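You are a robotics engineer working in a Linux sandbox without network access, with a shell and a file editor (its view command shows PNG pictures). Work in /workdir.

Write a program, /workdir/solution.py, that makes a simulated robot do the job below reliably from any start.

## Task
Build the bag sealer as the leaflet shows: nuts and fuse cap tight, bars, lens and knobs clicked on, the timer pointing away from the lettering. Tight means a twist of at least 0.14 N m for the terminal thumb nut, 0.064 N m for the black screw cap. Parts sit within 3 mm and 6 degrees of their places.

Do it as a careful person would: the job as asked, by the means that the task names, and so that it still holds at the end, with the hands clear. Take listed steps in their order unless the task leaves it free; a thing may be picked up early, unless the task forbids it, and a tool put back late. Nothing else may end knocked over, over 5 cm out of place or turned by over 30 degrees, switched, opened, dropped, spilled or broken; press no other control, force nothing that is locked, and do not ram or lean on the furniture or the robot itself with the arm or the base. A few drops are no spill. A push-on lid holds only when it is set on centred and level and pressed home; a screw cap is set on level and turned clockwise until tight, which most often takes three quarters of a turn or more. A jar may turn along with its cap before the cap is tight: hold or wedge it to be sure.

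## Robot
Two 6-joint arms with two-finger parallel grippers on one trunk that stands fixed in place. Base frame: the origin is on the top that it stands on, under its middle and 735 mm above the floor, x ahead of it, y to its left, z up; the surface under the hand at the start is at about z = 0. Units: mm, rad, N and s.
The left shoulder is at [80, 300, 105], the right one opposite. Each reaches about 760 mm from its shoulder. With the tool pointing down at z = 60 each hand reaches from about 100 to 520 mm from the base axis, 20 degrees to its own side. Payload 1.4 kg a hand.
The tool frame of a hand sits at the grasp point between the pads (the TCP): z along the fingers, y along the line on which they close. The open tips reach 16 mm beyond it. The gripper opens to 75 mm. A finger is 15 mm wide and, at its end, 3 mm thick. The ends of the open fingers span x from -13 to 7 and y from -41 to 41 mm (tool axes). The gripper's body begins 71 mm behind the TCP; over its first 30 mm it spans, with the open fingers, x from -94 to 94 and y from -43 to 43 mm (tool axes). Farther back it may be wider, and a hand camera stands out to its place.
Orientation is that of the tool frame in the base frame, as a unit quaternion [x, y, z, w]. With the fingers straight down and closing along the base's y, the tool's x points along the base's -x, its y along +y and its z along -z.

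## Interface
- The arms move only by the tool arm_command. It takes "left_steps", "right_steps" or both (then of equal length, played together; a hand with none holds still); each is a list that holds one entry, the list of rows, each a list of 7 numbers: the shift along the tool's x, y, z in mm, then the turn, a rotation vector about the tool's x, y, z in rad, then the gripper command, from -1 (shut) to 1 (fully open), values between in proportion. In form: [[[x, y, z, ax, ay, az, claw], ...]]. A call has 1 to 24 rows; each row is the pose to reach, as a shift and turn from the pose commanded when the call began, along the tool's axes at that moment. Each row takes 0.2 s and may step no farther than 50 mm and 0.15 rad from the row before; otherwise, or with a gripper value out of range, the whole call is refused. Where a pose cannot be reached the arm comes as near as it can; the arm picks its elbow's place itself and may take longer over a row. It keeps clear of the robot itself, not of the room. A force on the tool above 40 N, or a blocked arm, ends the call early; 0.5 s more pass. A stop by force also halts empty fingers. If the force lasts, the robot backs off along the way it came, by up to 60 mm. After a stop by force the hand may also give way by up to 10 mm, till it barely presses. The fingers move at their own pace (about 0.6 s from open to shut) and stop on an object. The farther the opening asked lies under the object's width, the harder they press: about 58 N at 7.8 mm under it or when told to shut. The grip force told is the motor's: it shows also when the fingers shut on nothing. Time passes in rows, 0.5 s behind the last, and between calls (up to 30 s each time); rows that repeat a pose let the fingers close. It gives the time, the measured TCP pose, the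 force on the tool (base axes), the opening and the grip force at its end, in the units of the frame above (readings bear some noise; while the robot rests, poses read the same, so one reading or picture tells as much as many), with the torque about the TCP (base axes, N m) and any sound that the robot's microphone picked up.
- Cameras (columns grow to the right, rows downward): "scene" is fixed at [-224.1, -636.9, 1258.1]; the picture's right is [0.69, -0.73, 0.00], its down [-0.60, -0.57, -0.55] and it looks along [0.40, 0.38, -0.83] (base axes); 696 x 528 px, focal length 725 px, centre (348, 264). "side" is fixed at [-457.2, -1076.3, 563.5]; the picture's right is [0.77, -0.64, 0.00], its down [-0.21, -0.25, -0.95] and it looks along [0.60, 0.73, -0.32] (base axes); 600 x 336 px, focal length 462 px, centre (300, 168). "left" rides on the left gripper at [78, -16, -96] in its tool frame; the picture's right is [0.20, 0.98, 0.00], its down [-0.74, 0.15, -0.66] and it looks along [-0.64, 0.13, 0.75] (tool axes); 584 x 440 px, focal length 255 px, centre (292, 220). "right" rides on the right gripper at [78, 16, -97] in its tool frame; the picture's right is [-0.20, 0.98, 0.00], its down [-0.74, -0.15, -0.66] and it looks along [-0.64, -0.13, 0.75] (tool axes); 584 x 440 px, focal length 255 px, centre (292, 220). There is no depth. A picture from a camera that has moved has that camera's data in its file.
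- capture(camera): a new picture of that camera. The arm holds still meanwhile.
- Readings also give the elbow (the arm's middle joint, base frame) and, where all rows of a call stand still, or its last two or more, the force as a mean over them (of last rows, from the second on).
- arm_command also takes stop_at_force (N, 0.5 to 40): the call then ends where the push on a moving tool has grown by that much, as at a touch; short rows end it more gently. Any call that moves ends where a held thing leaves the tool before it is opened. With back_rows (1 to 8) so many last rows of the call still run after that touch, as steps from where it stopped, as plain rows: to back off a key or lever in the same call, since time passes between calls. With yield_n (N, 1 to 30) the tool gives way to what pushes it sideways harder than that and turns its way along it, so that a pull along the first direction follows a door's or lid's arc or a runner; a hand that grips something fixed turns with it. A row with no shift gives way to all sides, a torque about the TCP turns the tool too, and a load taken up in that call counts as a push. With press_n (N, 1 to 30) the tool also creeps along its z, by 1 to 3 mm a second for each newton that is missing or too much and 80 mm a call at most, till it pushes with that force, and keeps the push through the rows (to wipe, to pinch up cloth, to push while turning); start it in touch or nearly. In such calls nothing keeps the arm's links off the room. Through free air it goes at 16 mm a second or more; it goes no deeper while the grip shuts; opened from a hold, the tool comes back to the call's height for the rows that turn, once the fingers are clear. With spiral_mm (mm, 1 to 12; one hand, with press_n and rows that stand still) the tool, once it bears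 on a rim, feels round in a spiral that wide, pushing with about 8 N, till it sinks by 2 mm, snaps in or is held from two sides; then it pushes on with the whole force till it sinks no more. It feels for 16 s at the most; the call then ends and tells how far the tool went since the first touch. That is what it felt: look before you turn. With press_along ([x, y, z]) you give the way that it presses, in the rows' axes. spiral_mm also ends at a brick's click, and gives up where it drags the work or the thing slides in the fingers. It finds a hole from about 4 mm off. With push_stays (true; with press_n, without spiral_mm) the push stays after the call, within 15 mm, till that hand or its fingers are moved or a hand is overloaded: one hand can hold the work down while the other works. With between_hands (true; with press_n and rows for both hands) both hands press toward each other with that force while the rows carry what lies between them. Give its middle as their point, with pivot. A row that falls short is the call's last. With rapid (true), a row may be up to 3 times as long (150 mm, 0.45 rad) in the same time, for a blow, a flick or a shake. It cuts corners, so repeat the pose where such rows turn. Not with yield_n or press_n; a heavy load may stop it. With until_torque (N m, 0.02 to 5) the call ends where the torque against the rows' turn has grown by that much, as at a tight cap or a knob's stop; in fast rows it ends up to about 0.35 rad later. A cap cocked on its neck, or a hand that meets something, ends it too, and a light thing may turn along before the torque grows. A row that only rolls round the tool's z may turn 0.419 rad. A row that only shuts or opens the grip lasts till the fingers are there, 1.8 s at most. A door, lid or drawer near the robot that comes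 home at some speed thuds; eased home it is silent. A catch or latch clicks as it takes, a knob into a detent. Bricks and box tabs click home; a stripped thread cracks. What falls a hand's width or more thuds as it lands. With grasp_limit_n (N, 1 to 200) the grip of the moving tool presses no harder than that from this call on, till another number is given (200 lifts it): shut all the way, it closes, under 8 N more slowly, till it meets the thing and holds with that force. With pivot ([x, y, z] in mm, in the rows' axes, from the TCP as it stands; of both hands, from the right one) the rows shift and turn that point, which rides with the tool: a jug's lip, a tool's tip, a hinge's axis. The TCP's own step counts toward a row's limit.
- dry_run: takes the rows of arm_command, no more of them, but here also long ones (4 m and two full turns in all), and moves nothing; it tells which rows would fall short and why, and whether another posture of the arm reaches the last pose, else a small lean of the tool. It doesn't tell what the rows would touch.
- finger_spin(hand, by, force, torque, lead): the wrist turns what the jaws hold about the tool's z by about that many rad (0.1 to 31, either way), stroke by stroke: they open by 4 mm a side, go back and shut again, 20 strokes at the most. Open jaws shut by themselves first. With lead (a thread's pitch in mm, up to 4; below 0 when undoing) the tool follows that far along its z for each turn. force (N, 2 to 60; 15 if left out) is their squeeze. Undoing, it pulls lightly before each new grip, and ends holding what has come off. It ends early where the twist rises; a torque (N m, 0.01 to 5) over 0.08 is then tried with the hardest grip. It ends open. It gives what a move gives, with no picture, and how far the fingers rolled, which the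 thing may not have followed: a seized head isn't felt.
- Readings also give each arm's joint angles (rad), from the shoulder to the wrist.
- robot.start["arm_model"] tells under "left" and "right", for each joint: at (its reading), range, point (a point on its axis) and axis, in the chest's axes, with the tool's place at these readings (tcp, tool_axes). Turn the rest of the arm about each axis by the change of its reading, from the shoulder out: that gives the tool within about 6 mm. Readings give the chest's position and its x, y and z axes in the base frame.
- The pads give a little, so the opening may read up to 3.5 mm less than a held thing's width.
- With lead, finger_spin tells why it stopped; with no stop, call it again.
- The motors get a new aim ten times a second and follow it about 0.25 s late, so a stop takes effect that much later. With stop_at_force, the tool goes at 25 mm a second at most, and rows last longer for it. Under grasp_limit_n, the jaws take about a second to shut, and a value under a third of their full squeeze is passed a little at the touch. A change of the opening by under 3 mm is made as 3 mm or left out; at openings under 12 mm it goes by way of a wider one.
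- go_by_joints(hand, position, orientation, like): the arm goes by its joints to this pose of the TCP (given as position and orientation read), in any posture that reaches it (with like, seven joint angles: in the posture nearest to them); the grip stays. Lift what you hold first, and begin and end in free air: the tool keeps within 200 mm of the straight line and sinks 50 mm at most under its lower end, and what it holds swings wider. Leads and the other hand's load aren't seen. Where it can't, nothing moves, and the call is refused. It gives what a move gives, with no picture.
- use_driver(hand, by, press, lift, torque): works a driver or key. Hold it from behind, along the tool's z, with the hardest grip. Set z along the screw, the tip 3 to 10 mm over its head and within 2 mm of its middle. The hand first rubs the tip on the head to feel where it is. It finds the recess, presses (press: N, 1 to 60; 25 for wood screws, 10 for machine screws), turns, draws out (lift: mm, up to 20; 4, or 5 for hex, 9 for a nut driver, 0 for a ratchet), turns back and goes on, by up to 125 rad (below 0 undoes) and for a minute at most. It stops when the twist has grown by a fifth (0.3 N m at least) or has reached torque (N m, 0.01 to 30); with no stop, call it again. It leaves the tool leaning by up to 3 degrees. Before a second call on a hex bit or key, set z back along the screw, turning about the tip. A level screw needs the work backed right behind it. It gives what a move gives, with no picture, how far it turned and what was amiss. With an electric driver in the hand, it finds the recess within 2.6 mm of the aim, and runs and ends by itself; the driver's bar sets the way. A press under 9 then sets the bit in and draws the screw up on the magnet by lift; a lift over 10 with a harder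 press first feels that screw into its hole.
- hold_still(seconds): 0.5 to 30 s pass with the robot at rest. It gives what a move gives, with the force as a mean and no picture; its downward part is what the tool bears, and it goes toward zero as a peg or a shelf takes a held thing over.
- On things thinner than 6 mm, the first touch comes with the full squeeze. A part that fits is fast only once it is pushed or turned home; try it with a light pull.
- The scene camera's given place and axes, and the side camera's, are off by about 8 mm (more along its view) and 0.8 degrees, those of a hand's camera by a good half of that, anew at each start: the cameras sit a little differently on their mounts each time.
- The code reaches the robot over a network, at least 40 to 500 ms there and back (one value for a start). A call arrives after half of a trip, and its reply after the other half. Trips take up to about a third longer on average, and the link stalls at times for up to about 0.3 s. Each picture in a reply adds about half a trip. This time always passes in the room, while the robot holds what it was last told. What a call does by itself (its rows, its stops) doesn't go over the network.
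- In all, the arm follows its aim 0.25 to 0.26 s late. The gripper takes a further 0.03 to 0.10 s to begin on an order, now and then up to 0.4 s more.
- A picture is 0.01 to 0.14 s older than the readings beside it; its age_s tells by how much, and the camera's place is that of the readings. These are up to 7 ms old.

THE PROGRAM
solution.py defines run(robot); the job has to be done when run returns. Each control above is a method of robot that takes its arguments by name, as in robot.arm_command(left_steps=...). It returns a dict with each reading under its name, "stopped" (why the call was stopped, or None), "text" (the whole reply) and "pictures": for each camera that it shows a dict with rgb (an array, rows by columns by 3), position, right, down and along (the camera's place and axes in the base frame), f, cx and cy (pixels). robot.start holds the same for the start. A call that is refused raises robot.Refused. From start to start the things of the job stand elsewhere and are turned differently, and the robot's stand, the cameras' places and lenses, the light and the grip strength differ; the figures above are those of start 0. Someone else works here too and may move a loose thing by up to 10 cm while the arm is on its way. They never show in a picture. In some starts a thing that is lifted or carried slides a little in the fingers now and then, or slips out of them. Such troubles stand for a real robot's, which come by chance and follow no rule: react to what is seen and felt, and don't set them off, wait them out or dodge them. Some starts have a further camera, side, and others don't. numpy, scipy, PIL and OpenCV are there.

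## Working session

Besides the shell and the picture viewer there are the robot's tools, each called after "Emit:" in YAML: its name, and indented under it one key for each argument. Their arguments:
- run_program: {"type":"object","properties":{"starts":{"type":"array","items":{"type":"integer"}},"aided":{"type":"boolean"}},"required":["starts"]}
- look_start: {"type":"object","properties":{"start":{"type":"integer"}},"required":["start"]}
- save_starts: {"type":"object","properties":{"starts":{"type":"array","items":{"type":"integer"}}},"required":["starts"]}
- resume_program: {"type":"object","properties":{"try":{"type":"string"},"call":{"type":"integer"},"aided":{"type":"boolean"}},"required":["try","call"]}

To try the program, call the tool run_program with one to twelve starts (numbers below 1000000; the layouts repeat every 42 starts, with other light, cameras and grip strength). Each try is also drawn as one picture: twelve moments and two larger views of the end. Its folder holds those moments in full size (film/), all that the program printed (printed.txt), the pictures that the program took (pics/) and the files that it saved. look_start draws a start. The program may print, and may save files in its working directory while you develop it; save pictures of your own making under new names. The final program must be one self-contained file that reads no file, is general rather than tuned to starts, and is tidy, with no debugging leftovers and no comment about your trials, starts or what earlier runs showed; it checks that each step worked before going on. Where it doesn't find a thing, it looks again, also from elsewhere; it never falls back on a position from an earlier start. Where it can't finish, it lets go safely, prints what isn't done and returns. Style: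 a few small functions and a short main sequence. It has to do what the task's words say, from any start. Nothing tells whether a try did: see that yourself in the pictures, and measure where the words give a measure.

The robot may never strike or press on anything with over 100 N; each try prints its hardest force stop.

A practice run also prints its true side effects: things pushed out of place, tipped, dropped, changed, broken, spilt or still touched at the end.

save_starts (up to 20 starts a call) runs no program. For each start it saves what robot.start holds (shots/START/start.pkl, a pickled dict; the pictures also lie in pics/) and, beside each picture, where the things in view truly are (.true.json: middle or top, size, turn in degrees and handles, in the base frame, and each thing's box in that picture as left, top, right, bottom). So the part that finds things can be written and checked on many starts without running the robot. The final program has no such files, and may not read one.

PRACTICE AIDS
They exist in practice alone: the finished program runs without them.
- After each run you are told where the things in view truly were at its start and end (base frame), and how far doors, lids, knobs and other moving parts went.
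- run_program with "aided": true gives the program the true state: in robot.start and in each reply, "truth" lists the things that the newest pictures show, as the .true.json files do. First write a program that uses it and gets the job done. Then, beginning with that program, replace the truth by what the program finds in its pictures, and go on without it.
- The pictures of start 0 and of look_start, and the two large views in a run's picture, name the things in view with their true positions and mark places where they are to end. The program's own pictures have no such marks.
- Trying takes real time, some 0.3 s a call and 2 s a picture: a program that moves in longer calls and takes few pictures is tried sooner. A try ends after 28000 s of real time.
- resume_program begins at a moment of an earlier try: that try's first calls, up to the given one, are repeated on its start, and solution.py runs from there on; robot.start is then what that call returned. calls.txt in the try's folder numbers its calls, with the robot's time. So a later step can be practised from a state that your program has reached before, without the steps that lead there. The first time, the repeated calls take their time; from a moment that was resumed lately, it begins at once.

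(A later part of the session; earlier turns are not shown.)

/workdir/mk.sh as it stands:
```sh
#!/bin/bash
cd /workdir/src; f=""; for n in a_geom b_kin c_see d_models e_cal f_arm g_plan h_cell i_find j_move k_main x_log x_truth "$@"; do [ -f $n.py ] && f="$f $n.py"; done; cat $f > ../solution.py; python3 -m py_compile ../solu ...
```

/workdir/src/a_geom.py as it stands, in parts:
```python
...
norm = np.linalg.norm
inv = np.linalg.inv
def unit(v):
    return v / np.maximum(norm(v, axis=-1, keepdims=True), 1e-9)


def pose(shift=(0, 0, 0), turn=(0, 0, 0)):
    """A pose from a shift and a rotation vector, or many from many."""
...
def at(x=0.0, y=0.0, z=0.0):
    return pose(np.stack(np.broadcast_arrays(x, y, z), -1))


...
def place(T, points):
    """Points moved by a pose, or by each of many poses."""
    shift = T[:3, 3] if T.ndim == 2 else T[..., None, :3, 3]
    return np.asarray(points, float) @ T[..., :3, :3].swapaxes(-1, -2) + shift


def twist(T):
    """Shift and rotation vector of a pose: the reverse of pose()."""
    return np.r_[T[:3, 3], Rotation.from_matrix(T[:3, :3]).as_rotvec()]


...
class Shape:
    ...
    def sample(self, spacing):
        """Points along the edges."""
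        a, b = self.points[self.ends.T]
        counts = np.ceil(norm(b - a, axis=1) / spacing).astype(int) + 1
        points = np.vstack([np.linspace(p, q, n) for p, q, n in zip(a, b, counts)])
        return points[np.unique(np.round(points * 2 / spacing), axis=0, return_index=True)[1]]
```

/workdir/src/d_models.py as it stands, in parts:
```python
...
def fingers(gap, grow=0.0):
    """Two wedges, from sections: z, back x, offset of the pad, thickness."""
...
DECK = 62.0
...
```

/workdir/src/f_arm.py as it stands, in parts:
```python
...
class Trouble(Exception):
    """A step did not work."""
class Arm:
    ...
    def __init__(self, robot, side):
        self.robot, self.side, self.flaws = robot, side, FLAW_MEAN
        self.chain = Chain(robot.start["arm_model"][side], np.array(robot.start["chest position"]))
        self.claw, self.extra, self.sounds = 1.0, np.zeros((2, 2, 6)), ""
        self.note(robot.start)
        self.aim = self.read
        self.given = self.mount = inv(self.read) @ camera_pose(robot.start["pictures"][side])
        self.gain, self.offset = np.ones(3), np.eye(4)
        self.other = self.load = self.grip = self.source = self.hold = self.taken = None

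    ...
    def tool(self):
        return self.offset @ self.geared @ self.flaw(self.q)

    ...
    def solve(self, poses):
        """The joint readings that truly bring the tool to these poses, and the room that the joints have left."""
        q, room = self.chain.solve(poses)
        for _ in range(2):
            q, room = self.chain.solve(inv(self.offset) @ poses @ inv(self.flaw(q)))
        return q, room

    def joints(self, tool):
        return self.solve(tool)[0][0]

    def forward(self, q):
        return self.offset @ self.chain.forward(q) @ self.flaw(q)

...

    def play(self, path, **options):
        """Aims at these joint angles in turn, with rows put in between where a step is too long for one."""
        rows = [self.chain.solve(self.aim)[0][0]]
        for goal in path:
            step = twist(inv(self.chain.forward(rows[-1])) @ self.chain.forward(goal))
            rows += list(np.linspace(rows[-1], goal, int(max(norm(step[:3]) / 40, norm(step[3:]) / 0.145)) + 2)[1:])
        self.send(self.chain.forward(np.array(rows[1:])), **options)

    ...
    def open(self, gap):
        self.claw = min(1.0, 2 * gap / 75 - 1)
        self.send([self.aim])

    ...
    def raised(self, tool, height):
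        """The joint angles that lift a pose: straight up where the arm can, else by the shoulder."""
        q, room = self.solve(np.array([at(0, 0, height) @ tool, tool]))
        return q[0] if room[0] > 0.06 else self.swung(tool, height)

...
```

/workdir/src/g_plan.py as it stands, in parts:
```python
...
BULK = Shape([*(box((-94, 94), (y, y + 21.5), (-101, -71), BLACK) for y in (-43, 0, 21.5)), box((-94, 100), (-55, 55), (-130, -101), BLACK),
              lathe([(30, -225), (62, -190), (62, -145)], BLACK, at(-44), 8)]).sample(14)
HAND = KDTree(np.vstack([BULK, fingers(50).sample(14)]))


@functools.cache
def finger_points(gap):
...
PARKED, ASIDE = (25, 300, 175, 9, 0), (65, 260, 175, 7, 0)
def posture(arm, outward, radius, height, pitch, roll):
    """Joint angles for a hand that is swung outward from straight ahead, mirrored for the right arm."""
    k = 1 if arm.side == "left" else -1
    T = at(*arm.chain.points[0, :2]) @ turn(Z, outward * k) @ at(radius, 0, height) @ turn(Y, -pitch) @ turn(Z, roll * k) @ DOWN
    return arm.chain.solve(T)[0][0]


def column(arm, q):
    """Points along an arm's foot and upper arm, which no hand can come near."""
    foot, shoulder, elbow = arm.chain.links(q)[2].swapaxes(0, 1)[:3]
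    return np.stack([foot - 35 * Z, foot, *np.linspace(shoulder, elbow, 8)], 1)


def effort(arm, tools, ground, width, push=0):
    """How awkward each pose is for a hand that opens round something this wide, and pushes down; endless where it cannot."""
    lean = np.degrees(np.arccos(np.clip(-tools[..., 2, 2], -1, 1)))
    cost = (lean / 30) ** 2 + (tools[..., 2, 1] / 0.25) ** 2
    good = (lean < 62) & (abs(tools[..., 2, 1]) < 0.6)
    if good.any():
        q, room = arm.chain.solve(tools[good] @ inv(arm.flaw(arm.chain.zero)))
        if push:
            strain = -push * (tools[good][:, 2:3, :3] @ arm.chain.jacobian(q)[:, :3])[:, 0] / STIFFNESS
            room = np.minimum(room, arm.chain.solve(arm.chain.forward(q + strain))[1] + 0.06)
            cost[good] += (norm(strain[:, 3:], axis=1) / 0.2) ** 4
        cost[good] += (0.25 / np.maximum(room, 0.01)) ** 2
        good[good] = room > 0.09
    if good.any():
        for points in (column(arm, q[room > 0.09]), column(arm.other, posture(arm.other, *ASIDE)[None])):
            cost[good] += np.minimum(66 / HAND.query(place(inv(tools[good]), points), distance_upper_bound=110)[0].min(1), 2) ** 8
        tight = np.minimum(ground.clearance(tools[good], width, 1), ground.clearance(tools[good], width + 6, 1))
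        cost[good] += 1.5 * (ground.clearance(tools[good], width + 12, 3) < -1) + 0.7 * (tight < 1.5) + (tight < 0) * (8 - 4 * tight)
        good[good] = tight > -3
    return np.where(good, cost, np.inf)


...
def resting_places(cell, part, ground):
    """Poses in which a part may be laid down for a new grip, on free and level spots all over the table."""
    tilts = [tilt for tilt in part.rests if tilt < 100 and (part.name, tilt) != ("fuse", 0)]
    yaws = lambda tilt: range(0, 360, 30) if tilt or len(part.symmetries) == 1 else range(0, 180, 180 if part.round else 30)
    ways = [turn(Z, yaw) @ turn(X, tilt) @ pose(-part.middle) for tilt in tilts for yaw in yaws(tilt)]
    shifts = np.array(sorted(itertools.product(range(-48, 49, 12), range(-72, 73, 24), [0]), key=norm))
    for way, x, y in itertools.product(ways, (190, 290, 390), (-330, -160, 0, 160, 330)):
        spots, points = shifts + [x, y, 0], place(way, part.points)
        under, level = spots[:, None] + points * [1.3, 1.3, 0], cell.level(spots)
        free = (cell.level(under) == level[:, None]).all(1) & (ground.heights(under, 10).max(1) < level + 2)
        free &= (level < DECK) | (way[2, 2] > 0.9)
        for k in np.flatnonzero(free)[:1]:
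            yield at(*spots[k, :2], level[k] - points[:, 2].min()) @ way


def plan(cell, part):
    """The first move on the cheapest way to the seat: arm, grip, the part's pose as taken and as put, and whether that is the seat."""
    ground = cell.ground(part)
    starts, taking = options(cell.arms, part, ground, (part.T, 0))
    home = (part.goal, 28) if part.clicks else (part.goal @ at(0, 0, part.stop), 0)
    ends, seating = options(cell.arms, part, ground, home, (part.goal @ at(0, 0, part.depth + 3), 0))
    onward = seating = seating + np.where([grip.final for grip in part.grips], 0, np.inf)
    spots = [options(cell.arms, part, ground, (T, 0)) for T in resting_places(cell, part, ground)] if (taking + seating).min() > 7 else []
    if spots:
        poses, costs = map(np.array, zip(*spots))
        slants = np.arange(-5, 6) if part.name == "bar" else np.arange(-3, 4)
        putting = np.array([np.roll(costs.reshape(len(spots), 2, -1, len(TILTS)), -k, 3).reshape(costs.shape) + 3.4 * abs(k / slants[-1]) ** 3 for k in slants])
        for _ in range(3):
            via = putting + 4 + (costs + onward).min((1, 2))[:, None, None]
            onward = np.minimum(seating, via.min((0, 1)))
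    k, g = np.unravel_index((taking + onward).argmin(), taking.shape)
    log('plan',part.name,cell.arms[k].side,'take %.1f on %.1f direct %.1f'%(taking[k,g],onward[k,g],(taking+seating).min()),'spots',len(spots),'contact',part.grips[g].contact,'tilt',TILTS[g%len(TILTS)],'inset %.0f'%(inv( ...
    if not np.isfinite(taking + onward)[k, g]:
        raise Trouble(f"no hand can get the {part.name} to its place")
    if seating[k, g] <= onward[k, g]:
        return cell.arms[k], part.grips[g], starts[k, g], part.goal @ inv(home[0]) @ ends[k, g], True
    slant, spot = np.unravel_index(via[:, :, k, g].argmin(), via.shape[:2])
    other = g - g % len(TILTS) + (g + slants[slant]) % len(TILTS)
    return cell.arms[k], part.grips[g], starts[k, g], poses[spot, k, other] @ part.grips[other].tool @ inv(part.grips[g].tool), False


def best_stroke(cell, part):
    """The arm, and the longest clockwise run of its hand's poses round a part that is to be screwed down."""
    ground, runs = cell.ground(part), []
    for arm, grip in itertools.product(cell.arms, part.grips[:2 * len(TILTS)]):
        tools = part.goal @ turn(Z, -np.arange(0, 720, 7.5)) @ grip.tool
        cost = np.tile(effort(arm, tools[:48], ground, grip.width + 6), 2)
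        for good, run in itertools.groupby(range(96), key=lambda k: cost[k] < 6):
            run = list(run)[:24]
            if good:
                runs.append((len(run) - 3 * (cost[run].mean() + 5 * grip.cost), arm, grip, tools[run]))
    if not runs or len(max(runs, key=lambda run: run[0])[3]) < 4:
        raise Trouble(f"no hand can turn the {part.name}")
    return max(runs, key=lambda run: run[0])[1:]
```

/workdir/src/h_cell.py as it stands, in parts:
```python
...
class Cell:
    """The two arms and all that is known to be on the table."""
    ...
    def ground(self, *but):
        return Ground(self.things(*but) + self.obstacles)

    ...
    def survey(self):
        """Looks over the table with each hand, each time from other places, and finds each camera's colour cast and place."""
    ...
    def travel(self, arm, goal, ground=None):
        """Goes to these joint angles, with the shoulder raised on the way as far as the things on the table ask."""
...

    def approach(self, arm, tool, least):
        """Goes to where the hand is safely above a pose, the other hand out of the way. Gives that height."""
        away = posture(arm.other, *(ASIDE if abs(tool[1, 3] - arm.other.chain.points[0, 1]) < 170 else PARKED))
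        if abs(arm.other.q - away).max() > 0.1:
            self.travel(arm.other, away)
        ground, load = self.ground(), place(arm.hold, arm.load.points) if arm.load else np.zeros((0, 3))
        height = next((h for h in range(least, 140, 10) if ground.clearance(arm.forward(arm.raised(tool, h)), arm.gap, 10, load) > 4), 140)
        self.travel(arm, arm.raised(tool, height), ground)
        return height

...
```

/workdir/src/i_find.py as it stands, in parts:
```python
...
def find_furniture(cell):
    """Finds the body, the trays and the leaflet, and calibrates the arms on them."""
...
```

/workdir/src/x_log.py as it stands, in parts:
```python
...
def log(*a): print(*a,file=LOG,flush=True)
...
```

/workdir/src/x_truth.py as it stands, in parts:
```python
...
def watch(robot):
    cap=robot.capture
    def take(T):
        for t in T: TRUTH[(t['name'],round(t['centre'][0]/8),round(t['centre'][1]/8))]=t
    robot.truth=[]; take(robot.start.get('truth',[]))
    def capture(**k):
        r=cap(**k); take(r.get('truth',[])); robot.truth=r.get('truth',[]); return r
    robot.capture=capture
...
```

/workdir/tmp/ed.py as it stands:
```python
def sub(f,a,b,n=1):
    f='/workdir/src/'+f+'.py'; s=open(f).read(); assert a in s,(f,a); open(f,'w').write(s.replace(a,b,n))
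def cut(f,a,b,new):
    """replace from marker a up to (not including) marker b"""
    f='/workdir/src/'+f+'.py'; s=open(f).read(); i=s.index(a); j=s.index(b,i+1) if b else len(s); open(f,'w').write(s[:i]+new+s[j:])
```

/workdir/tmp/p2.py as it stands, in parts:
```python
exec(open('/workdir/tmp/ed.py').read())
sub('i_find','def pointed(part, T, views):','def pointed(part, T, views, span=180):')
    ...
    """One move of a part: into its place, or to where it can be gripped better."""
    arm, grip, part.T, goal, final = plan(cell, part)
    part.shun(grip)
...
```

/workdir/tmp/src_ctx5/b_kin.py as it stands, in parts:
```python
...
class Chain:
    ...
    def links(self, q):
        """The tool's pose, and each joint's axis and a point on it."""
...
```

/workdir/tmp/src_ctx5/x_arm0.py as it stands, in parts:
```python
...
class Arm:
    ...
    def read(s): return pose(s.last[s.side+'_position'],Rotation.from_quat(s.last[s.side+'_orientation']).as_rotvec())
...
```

```bash
cd /workdir && python3 - <<'E'
exec(open('/workdir/tmp/ed.py').read())
# --- self collision
cut('g_plan',"HAND = KDTree(","@functools.cache",'''HAND = KDTree(np.vstack([BULK[(BULK[:, 0] < 10) & (abs(BULK[:, 1]) < 44)], fingers(40).sample(14), [(78, 16, -96), (78, -16, -96)]]))


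''')
cut('g_plan',"def column(","def effort(",'''def crowding(arm, q, tools):
    """A cost that rises steeply as the hand comes near the foot or the upper arm of an arm in this posture."""
    foot, shoulder, elbow = arm.chain.links(q)[2].swapaxes(0, 1)[:3]
    points = np.stack([foot - 35 * Z, foot, *np.linspace(shoulder, elbow, 8)], 1)
    distances = HAND.query(place(inv(tools), points), distance_upper_bound=150)[0]
    return np.minimum(([82, 82] + [72] * 8) / distances, 2).max(1) ** 8


''')
cut('g_plan',"        for points in (column(arm, q[room","        tight = np.minimum(",'''        cost[good] += crowding(arm, q[room > 0.09], tools[good]) + crowding(arm.other, posture(arm.other, *ASIDE)[None], tools[good])
''')
sub('g_plan',"""    good = (lean < 62) & (abs(tools[..., 2, 1]) < 0.6)
""","""    good = (lean < 62) & (abs(tools[..., 2, 1]) < 0.6)
    for refused in arm.refused:
        good &= norm((tools - refused) * [1, 1, 1, 0.015], axis=(-2, -1)) > 0.22
""")
sub('f_arm',"self.claw, self.extra, self.sounds = 1.0, np.zeros((2, 2, 6)), \"\"","self.claw, self.extra, self.sounds, self.refused = 1.0, np.zeros((2, 2, 6)), \"\", []")
sub('f_arm',"    def play(self, path, **options):",'''    def reaches(self, tool, gap):
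        """Asks the robot whether the hand can come to a pose, and a little nearer to the arms' feet, without meeting it."""
        spare = at(*4 * unit((self.chain.points[0] * [1, np.sign(self.chain.points[0, 1] * tool[1, 3]), 0] - tool[:3, 3])))
        path = [*np.linspace(self.q, self.raised(tool, 40), 8)[1:], self.joints(tool), self.joints(spare @ tool)]
        rows = [[*map(float, twist(inv(self.aim) @ T)), min(1.0, 2 * gap / 75 - 1)] for T in self.chain.forward(np.array(path))]
        text = self.robot.dry_run(**{self.side + "_steps": [rows]})["text"]
        if f"{len(rows)} (" in text:
            self.refused.append(tool)
            log('    refused',text[:110])
        return f"{len(rows)} (" not in text

    def play(self, path, **options):''')
sub('g_plan',"if (taking + seating).min() > 7 else []","if (taking + seating).min() > taking.min() + 6 else []")
sub('g_plan',"        free &= (level < DECK) | (way[2, 2] > 0.9)\n","        free &= ((level < DECK) | (way[2, 2] > 0.9)) & (norm(abs(spots) - cell.arms[0].chain.points[0], axis=1) > 175)\n")
cut('h_cell',"    def approach(self","        ground, load = self.ground(), place(arm.hold",'''    def make_way(self, arm, tool):
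        """Parks the other hand out of this one's way to a pose."""
        aside, parked = (posture(arm.other, *spot) for spot in (ASIDE, PARKED))
        choices = [aside] if abs(tool[1, 3] - arm.other.chain.points[0, 1]) < 170 else [aside, parked]
        if abs(choices - arm.other.q).max(1).min() > 0.1:
            self.travel(arm.other, choices[-1])

    def approach(self, arm, tool, least):
        """Goes to where the hand is safely above a pose, and gives that height."""
        self.make_way(arm, tool)
''')
sub('g_plan',"def best_stroke(",'''def checked_plan(cell, part):
    """The best move whose poses the robot says that it can reach."""
    for _ in range(80):
        arm, grip, start, end, final = chosen = plan(cell, part)
        for T in (start, end, end @ at(0, 0, part.depth + 3))[:2 + final]:
            cell.make_way(arm, T @ grip.tool)
            if not arm.reaches(T @ grip.tool, grip.width + 12):
                break
        else:
            return chosen
    raise Trouble(f"no hand can reach the {part.name}")


def best_stroke(''')
sub('k_main',"= plan(cell, part)","= checked_plan(cell, part)")
E
cat > src/e9.py <<'E'

def run(robot):
    watch(robot); cell=Cell(robot); cell.survey(); find_furniture(cell)
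    part=[p for p in cell.parts if p.name=='spring'][0]
    P=[(175,240),(139,406),(142,347),(121,222),(149,305),(118,243),(143,251),(147,246),(164,281),(160,261),(165,337),(147,283),(160,271),(146,276),(167,271)]
    for x,y in P:
        part.T=at(x,y,0); t=time.process_time()
        for a in cell.arms: a.refused=[]
        try:
            arm,grip,start,end,final=checked_plan(cell,part); T=start@grip.tool
            log('RESULT',(x,y),arm.side,[len(a.refused) for a in cell.arms],arm.joints(T),'room %.2f'%arm.solve(T)[1][0],'z',T[:3,2],final,'cpu %.1f'%(time.process_time()-t))
        except Trouble as e: log('RESULT',(x,y),e,[len(a.refused) for a in cell.arms])
E
./mk.sh e9
```

```text
(no output)
```

Emit:
run_program:
  starts: [5,14]
  aided: true

```text
start 5: the program ran to its end; ended at 179 s after 132 calls; force stops 0; side effects: none; picture: runs/027_start5/film.png
truly, at the start (base frame, mm): sealer body middle [325.0, 133.0, 53.0], turned -91.0 degrees; white insulator bar middle [363.0, 461.0, 14.0], turned -84.0 degrees; heating strip middle [416.0, 467.0, 17.0], turned -84.0 degrees; brown non-stick cover middle [468.0, 472.0, 16.0], turned -84.0 degrees; return spring middle [142.0, 347.0, 21.0], turned 77.0 degrees; sealer arm middle [463.0, 124.0, 31.0], turned -86.0 degrees; red hinge pin middle [333.0, -289.0, 15.0], turned 107.0 degrees; fuse middle [276.0, -127.0, 22.0], turned -93.0 degrees; terminal thumb nut middle [278.0, 496.0, 13.0], turned 95.0 degrees; terminal thumb nut middle [469.0, 388.0, 13.0], turned 29.0 degrees; clamp bar middle [394.0, -163.0, 21.0], turned -93.0 degrees; clamp bar middle [442.0, -165.0, 21.0], turned -93.0 degrees; black push knob middle [425.0, -276.0, 23.0], turned 129.0 degrees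; black screw cap middle [253.0, -265.0, 18.0], turned 176.0 degrees; orange lamp lens middle [303.0, -214.0, 14.0], turned -96.0 degrees; white timer knob middle [252.0, -193.0, 15.0], turned -92.0 degrees
truly, at the end (base frame, mm): sealer body middle [325.0, 133.0, 53.0], turned -91.0 degrees; white insulator bar middle [363.0, 461.0, 14.0], turned -84.0 degrees; heating strip middle [416.0, 467.0, 17.0], turned -84.0 degrees; brown non-stick cover middle [468.0, 472.0, 16.0], turned -84.0 degrees; return spring middle [142.0, 347.0, 21.0], turned 77.0 degrees; sealer arm middle [463.0, 124.0, 31.0], turned -86.0 degrees; red hinge pin middle [333.0, -289.0, 15.0], turned 107.0 degrees; terminal thumb nut middle [278.0, 496.0, 13.0], turned 95.0 degrees; terminal thumb nut middle [469.0, 388.0, 13.0], turned 29.0 degrees; clamp bar middle [394.0, -163.0, 21.0], turned -93.0 degrees; clamp bar middle [442.0, -165.0, 21.0], turned -93.0 degrees; black push knob middle [425.0, -276.0, 23.0], turned 129.0 degrees; black screw cap middle [253.0, -265.0, 18.0], turned 176.0 degrees; orange lamp lens middle [303.0, -214.0, 14.0], turned -96.0 degrees; white timer knob middle [252.0, -193.0, 15.0], turned -92.0 degrees; sealer parts tray middle [384.0, 463.0, 9.0], turned -84.0 degrees

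start 14: the program ran to its end; ended at 319 s after 278 calls; force stops 0; side effects: none; picture: runs/027_start14/film.png
truly, at the start (base frame, mm): sealer body middle [271.0, 64.0, 53.0], turned -81.0 degrees; white insulator bar middle [343.0, 385.0, 14.0], turned -90.0 degrees; heating strip middle [397.0, 385.0, 17.0], turned -90.0 degrees; brown non-stick cover middle [449.0, 385.0, 16.0], turned -90.0 degrees; return spring middle [149.0, 305.0, 21.0], turned 154.0 degrees; sealer arm middle [462.0, 68.0, 31.0], turned -81.0 degrees; red hinge pin middle [282.0, -369.0, 9.0], turned 88.0 degrees; terminal thumb nut middle [275.0, 416.0, 13.0], turned -67.0 degrees; terminal thumb nut middle [338.0, 499.0, 9.0], turned 20.0 degrees; clamp bar middle [405.0, -220.0, 21.0], turned -90.0 degrees; clamp bar middle [453.0, -220.0, 21.0], turned -90.0 degrees; black push knob middle [440.0, -315.0, 23.0], turned -90.0 degrees; black screw cap middle [292.0, -294.0, 18.0], turned 175.0 degrees; orange lamp lens middle [347.0, -179.0, 14.0], turned 48.0 degrees; white timer knob middle [358.0, -260.0, 15.0], turned 125.0 degrees; sealer fittings tray middle [365.0, -255.0, 9.0], turned -90.0 degrees
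truly, at the end (base frame, mm): sealer body middle [271.0, 64.0, 53.0], turned -81.0 degrees; white insulator bar middle [343.0, 385.0, 14.0], turned -90.0 degrees; heating strip middle [397.0, 385.0, 17.0], turned -90.0 degrees; brown non-stick cover middle [449.0, 385.0, 16.0], turned -90.0 degrees; return spring middle [149.0, 305.0, 21.0], turned 154.0 degrees; sealer arm middle [462.0, 68.0, 31.0], turned -81.0 degrees; red hinge pin middle [282.0, -369.0, 9.0], turned 88.0 degrees; terminal thumb nut middle [275.0, 416.0, 13.0], turned -67.0 degrees; terminal thumb nut middle [338.0, 499.0, 9.0], turned 20.0 degrees; clamp bar middle [405.0, -220.0, 21.0], turned -90.0 degrees; clamp bar middle [453.0, -220.0, 21.0], turned -90.0 degrees; black push knob middle [440.0, -315.0, 23.0], turned -90.0 degrees; black screw cap middle [292.0, -294.0, 18.0], turned 175.0 degrees; orange lamp lens middle [347.0, -179.0, 14.0], turned 48.0 degrees; white timer knob middle [358.0, -260.0, 15.0], turned 125.0 degrees; sealer fittings tray middle [365.0, -255.0, 9.0], turned -90.0 degrees
```

```bash
cd /workdir; for s in 5 14; do grep -B1 RESULT runs/027_start$s/log.txt | grep -v "^--" | sed -E 's/ +/ /g; s/contact.*tilt/tilt/' | paste - - | cut -c1-190; done
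```

```text
plan spring left take 0.9 on 0.7 direct 1.6 spots 0 tilt 15.0 inset 7	RESULT (175, 240) left [0, 0] [ 0.1 -0.1 2.4 1.1 1.4 0.6] room 0.43 z [-0.2 -0.1 -1. ] True cpu 0.5
plan spring left take 0.7 on 0.7 direct 1.4 spots 0 tilt 7.5 inset 7	RESULT (139, 406) left [1, 0] [-0.6 -0.3 2.4 1.1 1.7 -0.6] room 0.47 z [-0.1 0. -1. ] True cpu 1.1
plan spring left take 5.8 on 2.8 direct 8.6 spots 0 tilt 45.0 inset 7	RESULT (142, 347) left [2, 0] [-0.5 0.4 2.2 1.3 1.6 -0. ] room 0.19 z [-0.6 -0.4 -0.7] True cpu 2.0
plan spring left take 5.3 on 1.3 direct 6.6 spots 0 tilt 30.0 inset 7	RESULT (121, 222) left [1, 5] [ 0.2 -0. 2.4 1.2 1.3 0.4] room 0.35 z [-0.5 -0.1 -0.9] True cpu 4.7
plan spring left take 9.4 on 1.6 direct 11.1 spots 0 tilt 30.0 inset 11	RESULT (149, 305) left [1, 0] [-0.6 -0. 2.4 1.2 1.4 0.4] room 0.32 z [-0.3 -0.4 -0.9] True cpu 1.4
plan spring left take 16.7 on 1.6 direct 18.4 spots 0 tilt 30.0 inset 11	RESULT (118, 243) left [2, 4] [ 0.1 -0. 2.4 1.2 1.4 0.3] room 0.32 z [-0.5 -0.1 -0.9] True cpu 18.1
plan spring left take 7.4 on 1.3 direct 8.6 spots 0 tilt 22.5 inset 11	RESULT (143, 251) left [1, 2] [-0. -0.1 2.4 1.2 1.4 0.5] room 0.35 z [-0.3 -0.2 -0.9] True cpu 2.8
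plan spring left take 4.8 on 1.3 direct 6.0 spots 0 tilt 22.5 inset 11	RESULT (147, 246) left [1, 1] [ 0. -0.1 2.4 1.2 1.4 0.5] room 0.36 z [-0.3 -0.2 -0.9] True cpu 2.2
plan spring left take 3.0 on 0.9 direct 4.0 spots 0 tilt 22.5 inset 7	RESULT (164, 281) left [0, 0] [-0.3 -0.1 2.4 1.2 1.4 0.4] room 0.38 z [-0.3 -0.3 -0.9] True cpu 0.6
plan spring left take 2.9 on 0.7 direct 3.6 spots 0 tilt 15.0 inset 7	RESULT (160, 261) left [0, 0] [ 0.8 -0.2 2.5 1.1 1.7 -0.5] room 0.41 z [-0.1 0.3 -1. ] True cpu 0.7
plan spring left take 2.3 on 0.7 direct 3.0 spots 0 tilt 15.0 inset 7	RESULT (165, 337) left [0, 0] [-0.7 -0.2 2.4 1.1 1.4 0.5] room 0.41 z [-0.1 -0.3 -1. ] True cpu 0.6
plan spring left take 10.4 on 1.3 direct 11.7 spots 0 tilt 22.5 inset 11	RESULT (147, 283) left [1, 0] [-0.3 -0.1 2.5 1.2 1.4 0.4] room 0.34 z [-0.3 -0.3 -0.9] True cpu 1.3
plan spring left take 2.9 on 1.3 direct 4.2 spots 0 tilt 30.0 inset 7	RESULT (160, 271) left [0, 0] [-0.3 0. 2.4 1.2 1.3 0.4] room 0.35 z [-0.4 -0.4 -0.9] True cpu 0.7
plan spring left take 7.6 on 1.6 direct 9.2 spots 0 tilt 30.0 inset 11	RESULT (146, 276) left [0, 0] [-0.4 -0. 2.4 1.2 1.4 0.4] room 0.32 z [-0.4 -0.4 -0.9] True cpu 0.6
plan spring left take 2.2 on 0.9 direct 3.1 spots 0 tilt 22.5 inset 7	RESULT (167, 271) left [0, 0] [ 0.8 -0.1 2.4 1.2 1.8 -0.5] room 0.39 z [-0.1 0.4 -0.9] True cpu 0.7
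plan spring left take 1.5 on 0.7 direct 2.2 spots 0 tilt 15.0 inset 7	RESULT (175, 240) left [0, 0] [-0. -0.2 2.5 1.1 1.4 0.8] room 0.39 z [-0.2 -0.2 -1. ] True cpu 0.5
plan spring left take 0.8 on 0.7 direct 1.5 spots 0 tilt 7.5 inset 7	RESULT (139, 406) left [1, 0] [-0.6 -0.2 2.4 1.1 1.7 -0.6] room 0.42 z [-0.1 0. -1. ] True cpu 1.0
plan spring left take 7.9 on 2.4 direct 10.3 spots 0 tilt 37.5 inset 7	RESULT (142, 347) left [4, 0] [-0.5 0.3 2.2 1.4 1.6 0.1] room 0.18 z [-0.5 -0.3 -0.8] True cpu 3.0
plan spring left take 33.4 on 2.3 direct 35.7 spots 0 tilt 15.0 inset 13	RESULT (121, 222) left [16, 15] [ 0.6 -0.2 2.4 1.2 1.5 0.3] room 0.31 z [-0.2 0.1 -1. ] True cpu 20.1
plan spring left take 8.4 on 6.1 direct 14.5 spots 173 tilt 45.0 inset 7	RESULT (149, 305) left [5, 0] [-0. 0.4 2.2 1.4 1.6 0. ] room 0.14 z [-0.7 0. -0.7] True cpu 20.6
 refused right hand would fall short: row 7, 8, 9 (row 7: the arm would meet the other arm; short by 9.0 mm and 0.017 r	RESULT (118, 243) no hand can reach the spring [68, 12]
plan spring left take 7.0 on 6.1 direct 13.1 spots 173 tilt 45.0 inset 7	RESULT (143, 251) left [7, 4] [-0.1 0.3 2.3 1.3 1.3 0.3] room 0.21 z [-0.6 -0.4 -0.7] True cpu 22.6
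plan spring left take 3.3 on 1.4 direct 4.7 spots 0 tilt 30.0 inset 7	RESULT (147, 246) left [2, 0] [-0.1 0. 2.4 1.3 1.3 0.5] room 0.29 z [-0.4 -0.3 -0.9] True cpu 1.4
plan spring left take 3.0 on 1.0 direct 4.0 spots 0 tilt 22.5 inset 7	RESULT (164, 281) left [1, 0] [-0.3 -0.1 2.4 1.2 1.4 0.5] room 0.32 z [-0.3 -0.3 -0.9] True cpu 1.3
plan spring left take 3.4 on 0.7 direct 4.2 spots 0 tilt 15.0 inset 7	RESULT (160, 261) left [1, 0] [-0. -0.2 2.4 1.2 1.4 0.5] room 0.35 z [-0.2 -0.1 -1. ] True cpu 1.4
plan spring left take 2.5 on 0.7 direct 3.2 spots 0 tilt 15.0 inset 7	RESULT (165, 337) left [1, 0] [-0.8 -0.2 2.4 1.2 1.4 0.6] room 0.36 z [-0.1 -0.3 -1. ] True cpu 1.3
plan spring left take 11.9 on 6.1 direct 18.0 spots 173 tilt 45.0 inset 7	RESULT (147, 283) left [5, 0] [-0.5 0.3 2.3 1.3 1.3 0.3] room 0.20 z [-0.5 -0.5 -0.7] True cpu 14.2
plan spring left take 3.0 on 1.4 direct 4.4 spots 0 tilt 30.0 inset 7	RESULT (160, 271) left [1, 0] [-0.3 0. 2.4 1.2 1.3 0.5] room 0.29 z [-0.4 -0.4 -0.9] True cpu 1.4
plan spring left take 10.6 on 6.1 direct 16.7 spots 173 tilt 45.0 inset 7	RESULT (146, 276) left [7, 0] [-0.4 0.3 2.3 1.3 1.3 0.3] room 0.21 z [-0.5 -0.5 -0.7] True cpu 28.9
plan spring left take 2.4 on 1.0 direct 3.4 spots 0 tilt 22.5 inset 7	RESULT (167, 271) left [1, 0] [-0.3 -0.1 2.4 1.2 1.4 0.5] room 0.33 z [-0.3 -0.3 -0.9] True cpu 1.2
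```

```bash
cd /workdir && ls && cat mk.sh && wc src/* && cat src/j_move.py src/k_main.py
```

```text
__pycache__
dev.py
kin.py
lg.sh
mk.sh
mont.py
ov.sh
pics
runs
shots
sn.py
solution.py
src
start0
tmp
#!/bin/bash
cd /workdir/src; f=""; for n in a_geom b_kin c_see d_models e_cal f_arm g_plan h_cell i_find j_move k_main x_log x_truth "$@"; do [ -f $n.py ] && f="$f $n.py"; done; cat $f > ../solution.py; python3 -m py_compile ../solution.py
   152    785   6256 src/a_geom.py
    62    396   3251 src/b_kin.py
   205   1430  10319 src/c_see.py
    93    823   5596 src/d_models.py
    42    167   2806 src/e1.py
    10     32    582 src/e2.py
    27     79   1677 src/e3.py
    36     94   2233 src/e4.py
    23     67   1787 src/e5.py
    29     94   1590 src/e6.py
    15     51   1143 src/e7.py
    18     57   1049 src/e8.py
    12     44    765 src/e9.py
    15    116    791 src/e_cal.py
   209   1212  10795 src/f_arm.py
   254   1993  14834 src/g_plan.py
   149   1007   8644 src/h_cell.py
   231   1756  13244 src/i_find.py
   251   1427  11962 src/j_move.py
    95    331   3158 src/k_main.py
    25     80   1393 src/x_arm0.py
    56    172   3088 src/x_core.py
    53    221   3554 src/x_dev.py
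    20     61    618 src/x_filter.py
    20     86   1439 src/x_log.py
    51    234   3720 src/x_truth.py
    94    562   5725 src/x_vis0.py
  2247  13377 122019 total


# ---------------------------------------------------------------- taking a part and laying it down

def clamped(part, grip, hold):
    """How a part that lies between the open fingers will sit once they have shut on it."""
    rolls = part.round and abs(grip.tool[2, 1]) < 0.5
    axis, contact = hold[:3, :3] @ (Z if rolls else grip.tool[:3, 1]), place(hold, grip.contact)
    return pose(contact * [1, 0, 1], np.cross(axis, unit(axis * [1, 0, 1]) if rolls else Y)) @ pose(-contact) @ hold


def reach_for(cell, arm, part, grip):
    """Comes down round a part step by step, looking at it after each. False if it proves to lie the other way round."""
    known, views, lean = part.T, [], 0.5 if part.steady else 4
    arm.open(cell.ground(part).opening(known @ grip.tool, grip.width))
    top = cell.approach(arm, known @ grip.tool, 40)
    cov = doubt((3, 3, 2), (lean, lean, 4 if part.round else 1.5), inv(known) @ pose(place(known, part.middle)))
    if part.round:
        cov[5] = cov[:, 5] = 0
    for height in [*range(top, 30, -25), 14, 0]:
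        goal = arm.raised(part.T @ grip.tool, height)
        arm.creep(goal)
        if height < 30:
            arm.settle(arm.forward(goal), place(inv(grip.tool), part.ends(0) / 3 + grip.contact), 1.2)
        views.append(arm.look())
        found = fit(part.shape, known, cov, views, cell.scenery(part), (0.3, 0.1), 300)
        part.T = pointed(part, moved(known, found.steps[-1]), views[-1:], 30)
        log('    see h%d'%height,np.array(found.supports)*100, twist(inv(known)@part.T)*DEG, 'miss', twist(inv(arm.tool)@part.T@grip.tool)*DEG)
        snap(views[-1],[(part.shape,part.T)],'p_'+part.name)
        if found.support < 0.6 * part.sure:
            raise Trouble(f"the {part.name} is not where it was")
        if height == 14 and turn_round(part, views):
            arm.creep(arm.raised(arm.tool, 30))
            return False
    return True


def pick(cell, arm, part, grip):
    """Grips the part that lies between the fingers, lifts it and looks how it sits."""
    arm.hold = arm.taken = clamped(part, grip, inv(arm.tool) @ part.T)
    arm.grip, arm.source = grip, part.T
    if norm(place(arm.hold, grip.contact) - place(inv(grip.tool), grip.contact)) > 6:
        raise Trouble(f"the fingers did not get round the {part.name}")
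    arm.shut(part.squeeze)
    log('  gap', arm.gap, 'width', grip.width, arm.reply[arm.side+'_grasp_force'])
    if not arm.holds:
        arm.open(grip.width + 10)
        raise Trouble(f"the fingers did not shut on the {part.name} alone")
    arm.load, part.T = part, None
    arm.creep(arm.raised(arm.tool, 25))
    cell.measure(arm, arm.look())


def release(cell, arm):
    part, tool = arm.load, arm.tool
    part.T, part.steady, arm.load = arm.held, False, None
    arm.open(min(cell.ground(part).opening(tool, arm.grip.width), arm.grip.width + 12))
    arm.creep(arm.raised(tool @ at(0, 0, -8), 20))


def set_down(cell, arm, T):
    """Lays the held part down in about this pose, which may be a little aslant, and lets it go."""
    part, tool = arm.load, T @ arm.grip.tool
    floor = place(laid_flat(cell, part, T), part.points)[:, 2].min()
    top = cell.approach(arm, tool, 25)
    cell.measure(arm, arm.look())
    tool = at(0, 0, floor - place(tool @ arm.hold, part.points)[:, 2].min()) @ tool
    for height in (*range(top, 10, -20), 3, -2):
        arm.creep(arm.raised(tool, height), 3)
    release(cell, arm)
    part.T = laid_flat(cell, part, part.T)


# ---------------------------------------------------------------- putting a part in its place

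PECKS = [(0, 0), (0, 0), (0.7, 0), (-0.7, 0), (0, 0.7), (0, -0.7)]


def heights(arm, seat):
    """How far the ends of the held part still are from a seat, along the way in."""
    return place(inv(seat) @ arm.held, arm.load.ends(0))[:, 2]


def way_in(arm, entry):
    """The turn, for each mm, of the one joint that moves the part's tip most nearly along its way in; and a frame with z along that move."""
    _, axes, points = arm.chain.links(arm.joints(entry @ inv(arm.hold)))
    moves = np.cross(axes, place(entry, arm.load.tip * Z) - points) @ entry[:3, :3]
    k = 1 if entry[2, 2] > 0.9 else abs(unit(moves)[:5, 2]).argmax()
    return np.eye(6)[k] / moves[k, 2], entry @ pose(turn=np.cross(Z, unit(moves[k] / moves[k, 2])))


def before(arm, entry, distance):
    """The joint angles that hold the part this far before its entry: the last 8 mm on the arc of one joint, the rest above."""
    q = arm.joints(entry @ inv(arm.hold)) + min(distance, 8) * way_in(arm, entry)[0]
    return arm.raised(arm.forward(q), max(distance - 8, 0))


def take_bearings(cell, arm):
    """Looks where the hand is, how the part sits in it, and how the thing stands that is to take the part."""
    view, base = cell.locate(arm), arm.load.base
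    cell.measure(arm, view)
    if base is not cell.body:
        others = cell.scenery(base) + [(arm.load.shape, arm.held)]
        base.T = fit(base.shape, base.T, doubt((0.5, 0.5, 0.3), (0.7, 1, 0.4)), [view], others, count=800).T
        log('    base',twist(inv(base.goal)@base.T)*DEG)


def line_up(cell, arm, offset):
    """Brings the part to 5 mm before its entry, till the picture shows it there."""
    part = arm.load
    for _ in range(5):
        take_bearings(cell, arm)
        entry = part.goal @ at(*offset, part.depth)
        goal, points, frame = arm.forward(before(arm, entry, 5)), place(arm.hold, part.ends(part.tip)), way_in(arm, entry)[1]
        miss = (place(goal, points) - place(arm.tool, points)) @ frame[:3, :3]
        log('  miss', miss.ravel(), 'tilt %.1f'%angle(goal[:3,2],arm.tool[:3,2]), 't', arm.reply['t'])
        if norm(miss[:, :2], axis=1).max() < 0.55 and abs(miss[:, 2]).max() < 2.8:
            return
        arm.settle(goal, points, 0.4, frame)


def enter(arm, seat):
    """Moves the part 3 mm past its entry by one joint alone, so that friction keeps the other joints where they are."""
    rate, length = -way_in(arm, seat @ at(0, 0, arm.load.depth))[0], heights(arm, seat).mean() - arm.load.depth + 3
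    aim, q = arm.chain.solve(np.array([arm.aim, arm.read]))[0]
    steps = np.outer(np.minimum(np.arange(2, max(length, 0) + 4, 2), length), rate)
    arm.play(np.where(rate != 0, q + arm.lead(q, np.sign(rate)) + steps, aim))


def wiggle(arm, way):
    """Pushes lightly and rocks the wrist round, to free a part that has caught."""
    push, around = arm.strain(4 * way), np.arange(16) * np.pi / 4
    rocking = np.outer(np.cos(around), [0, 0, 0, 1, 0, 0]) + np.outer(np.sin(around), [0, 0, 0, 0, 1, 1])
    arm.bear(np.vstack([push + rocking * (arm.lead(arm.q, np.ones(6)) + 0.008), push, push]))


def slide_in(arm, seat):
    """Feeds the part toward its seat, to its stop or till it will go no farther."""
    part, wiggles = arm.load, 2
    while (left := heights(arm, seat).mean() - part.stop) > 0.8:
        step = min(left + 2, 6)
        arm.creep(arm.joints(seat @ at(0, 0, part.stop + left - step) @ inv(arm.hold)), 2.5)
        state(arm,seat,'  slid')
        if left - (heights(arm, seat).mean() - part.stop) < 0.3 * step:
            if left < 2.5 or not wiggles:
                return
            wiggles -= 1
            wiggle(arm, -seat[:3, 2])
            state(arm,seat,'  wiggled')


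def insert(cell, arm):
    """Brings the held part before its seat, slides it in and pushes it home; where it catches, draws back and aims anew."""
    part, entry = arm.load, arm.load.goal @ at(0, 0, arm.load.depth)
    top = cell.approach(arm, arm.forward(before(arm, entry, 8)), 20)
    take_bearings(cell, arm)
    for distance in (*range(top + 8, 15, -20), 6):
        arm.creep(before(arm, entry, distance))
    for offset in PECKS:
        line_up(cell, arm, offset)
        seat, arm.sounds = part.goal @ at(*offset), ""
        state(arm,seat,'  lined')
        enter(arm, seat)
        state(arm,seat,'  entered')
        slide_in(arm, seat)
        take_bearings(cell, arm)
        state(arm,part.goal,'  looked')
        truth_log(cell,arm,part)
        if arm.clicked or heights(arm, part.goal).max() < part.stop + 2.6:
            push_home(arm)
            if arm.clicked or not part.clicks:
                return
        draw_out(arm)
    raise Trouble(f"the {part.name} does not go in")


def draw_out(arm):
    """Takes the held part back along its way in, to before its entry."""
    part = arm.load
    for height in np.r_[heights(arm, part.goal).mean() + 12:part.depth:12, part.depth + 7]:
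        arm.creep(arm.joints(part.goal @ at(0, 0, height) @ inv(arm.hold)))


def push_home(arm):
    """Pushes the part harder and harder, till it clicks or with the most that it needs."""
    way, pushed = -arm.held[:3, 2], False
    with contextlib.suppress(Trouble):
        for force in itertools.takewhile(lambda _: not arm.clicked, range(10, arm.load.push + 1, 4)):
            strain, pushed = arm.strain(force * way), True
            arm.bear(np.array([(arm.lag + strain) / 2, strain, strain, strain]))
            state(arm,arm.load.goal,'  push %d'%force)
    for share in (0.5, 0, 0) * pushed:
        arm.bear(np.array([share * arm.lag] * 2))
    state(arm,arm.load.goal,'  relaxed')


def inspect(cell, arm, part, height):
    """Looks where a part lies that has been let go and should be this high over its seat."""
    view, frame = cell.locate(arm), pose(part.middle)
    exact, loose = (fit(part.shape, T, doubt(mm, degrees, frame), [view], cell.scenery(part), count=500)
                    for T, mm, degrees in ((part.goal @ at(0, 0, height), (0.7, 0.7, 0.4), 1), (part.T, (2.5, 2.5, 2), 3)))
    part.T = loose.T if loose.support > exact.support + 0.06 else exact.T
    log('  inspect %.2f %.2f'%(exact.support,loose.support),twist(inv(part.goal)@exact.T)*DEG,twist(inv(part.goal)@loose.T)*DEG)
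    snap(view,[(part.shape,part.T)],'r_'+part.name)
    truth_log(cell,arm,part)
    if max(exact.support, loose.support) < 0.6 * part.sure:
        raise Trouble(f"the {part.name} is not where it was let go")


def in_place(part, height):
    """Whether a part is seen to lie at its seat, or no more than this high over it."""
    ends = part.ends(part.middle[2])
    for T in inv(part.goal) @ part.T @ part.symmetries:
        miss = place(T, ends) - ends
        if T[2, 2] > 0.99 and norm(miss[:, :2], axis=1).max() < 2.4 and miss[:, 2].mean() < height + 2.4:
            return True
    return False


# ---------------------------------------------------------------- screwing

IDLE_TWIST = 0.11  # N m that the joints' friction may add to the reading


def tighten(cell, part):
    """Turns a nut or cap clockwise, stroke by stroke, till the twist has twice been more than it needs; the grip slips then."""
    arm, grip, tools = best_stroke(cell, part)
    log('stroke',arm.side,len(tools)*7.5,'lean %.0f'%angle(tools[0,:3,2],-Z))
    arm.open(grip.width + 12)
    top = cell.approach(arm, tools[0], 25)
    cell.locate(arm)
    for height in (*range(top, 10, -20), 0):
        arm.creep(arm.raised(tools[0], height))
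    cell.locate(arm)
    path, tight, arm.grip = arm.solve(tools)[0], 0, grip
    for _ in range(11 * 48 // len(tools)):
        arm.settle(tools[0], place(inv(grip.tool), [grip.contact]), 1.5)
        arm.shut(part.squeeze)
        if not arm.holds:
            raise Trouble(f"the fingers did not shut on the {part.name} alone")
        arm.trace(path + arm.strain(-2 * Z))
        tight += arm.reply[arm.side + "_wrist_torque"][2] > part.twist + IDLE_TWIST
        r=arm.reply; log('  stroke',part.squeeze,'gap',arm.gap,r[arm.side+'_grasp_force'],'torque',r[arm.side+'_wrist_torque'],'F',r[arm.side+'_wrist_force'],'lag',arm.lag*1000,'t',r['t'])
        arm.open(grip.width + 12)
        if tight == 2:
            break
        arm.trace(path[::-1])
    arm.creep(arm.raised(arm.tool, 25))
    inspect(cell, arm, part, 0)
    if tight < 2 or not in_place(part, 0):
        raise Trouble(f"the {part.name} does not come tight")


# ---------------------------------------------------------------- the job

def look_round(cell):
    """Finds the furniture and all parts that are not yet mounted."""
    cell.survey()
    find_furniture(cell)
    for part in cell.parts:
        if part.done:
            part.T = part.goal
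        elif part.name == "fuse" and part.T is None:
            part.T = cell.trays[1].T @ SOCKET @ at(0, 0, 6)
    seek(cell, [part for part in cell.parts if not part.done], cell.views)
    cell.known = True
    dev_report(cell)


def let_go(cell):
    """Puts back what a hand still holds, and lifts both hands."""
    for arm in cell.arms:
        with contextlib.suppress(Trouble):
            if arm.load and arm.holds:
                if norm((arm.held - arm.load.goal)[:3, 3]) < arm.load.depth + 4:
                    draw_out(arm)
                set_down(cell, arm, arm.source)
        with contextlib.suppress(Trouble):
            if arm.claw < -0.99:
                arm.load = None
                arm.open(arm.gap + 12)
            arm.creep(arm.raised(arm.tool, 30))


def move(cell, part):
    """One move of a part: into its place, or to where it can be gripped better."""
    arm, grip, part.T, goal, final = checked_plan(cell, part)
    part.shun(grip)
    if not reach_for(cell, arm, part, grip):
        return
    pick(cell, arm, part, grip)
    if not final:
        set_down(cell, arm, goal)
        truth_log(cell,arm,part)
        return
    part.seat = inv(part.base.T) @ goal
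    insert(cell, arm)
    part.done = part.clicks
    release(cell, arm)
    truth_log(cell,arm,part)
    if not part.clicks:
        inspect(cell, arm, part, part.loose)


def advance(cell, part):
    """Takes a part one step nearer to being mounted."""
    if part.T is None:
        raise Trouble(f"the {part.name} is not to be seen")
    if part.clicks or not in_place(part, part.loose):
        return move(cell, part)
    if part.twist:
        tighten(cell, part)
    part.done = True


def mount(cell, part):
    """Gets one part into its place and fast; after any trouble, looks round anew and goes on from what is there."""
    for _ in range(12):
        try:
            if not cell.known or part.T is None:
                look_round(cell)
            advance(cell, part)
        except Trouble as trouble:
            log('TROUBLE',trouble)
            let_go(cell)
            cell.known = False
        if part.done:
            part.T = part.goal
            return
    raise Trouble(f"the {part.name} could not be mounted")


def run(robot):
    watch(robot)
    cell = Cell(robot)
    try:
        for part in cell.parts:
            log('==',part.name,'t',max(a.reply['t'] for a in cell.arms),'cpu %.0f'%time.process_time())
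            mount(cell, part)
    except (Trouble, robot.Refused) as trouble:
        print(f"Stopped, as {trouble}. Not done:", ", ".join(part.name for part in cell.parts if not part.done))
        let_go(cell)
    for arm in cell.arms:
        with contextlib.suppress(Trouble):
            cell.travel(arm, posture(arm, *PARKED))
    log('end t',max(a.reply['t'] for a in cell.arms),'cpu',time.process_time())
```

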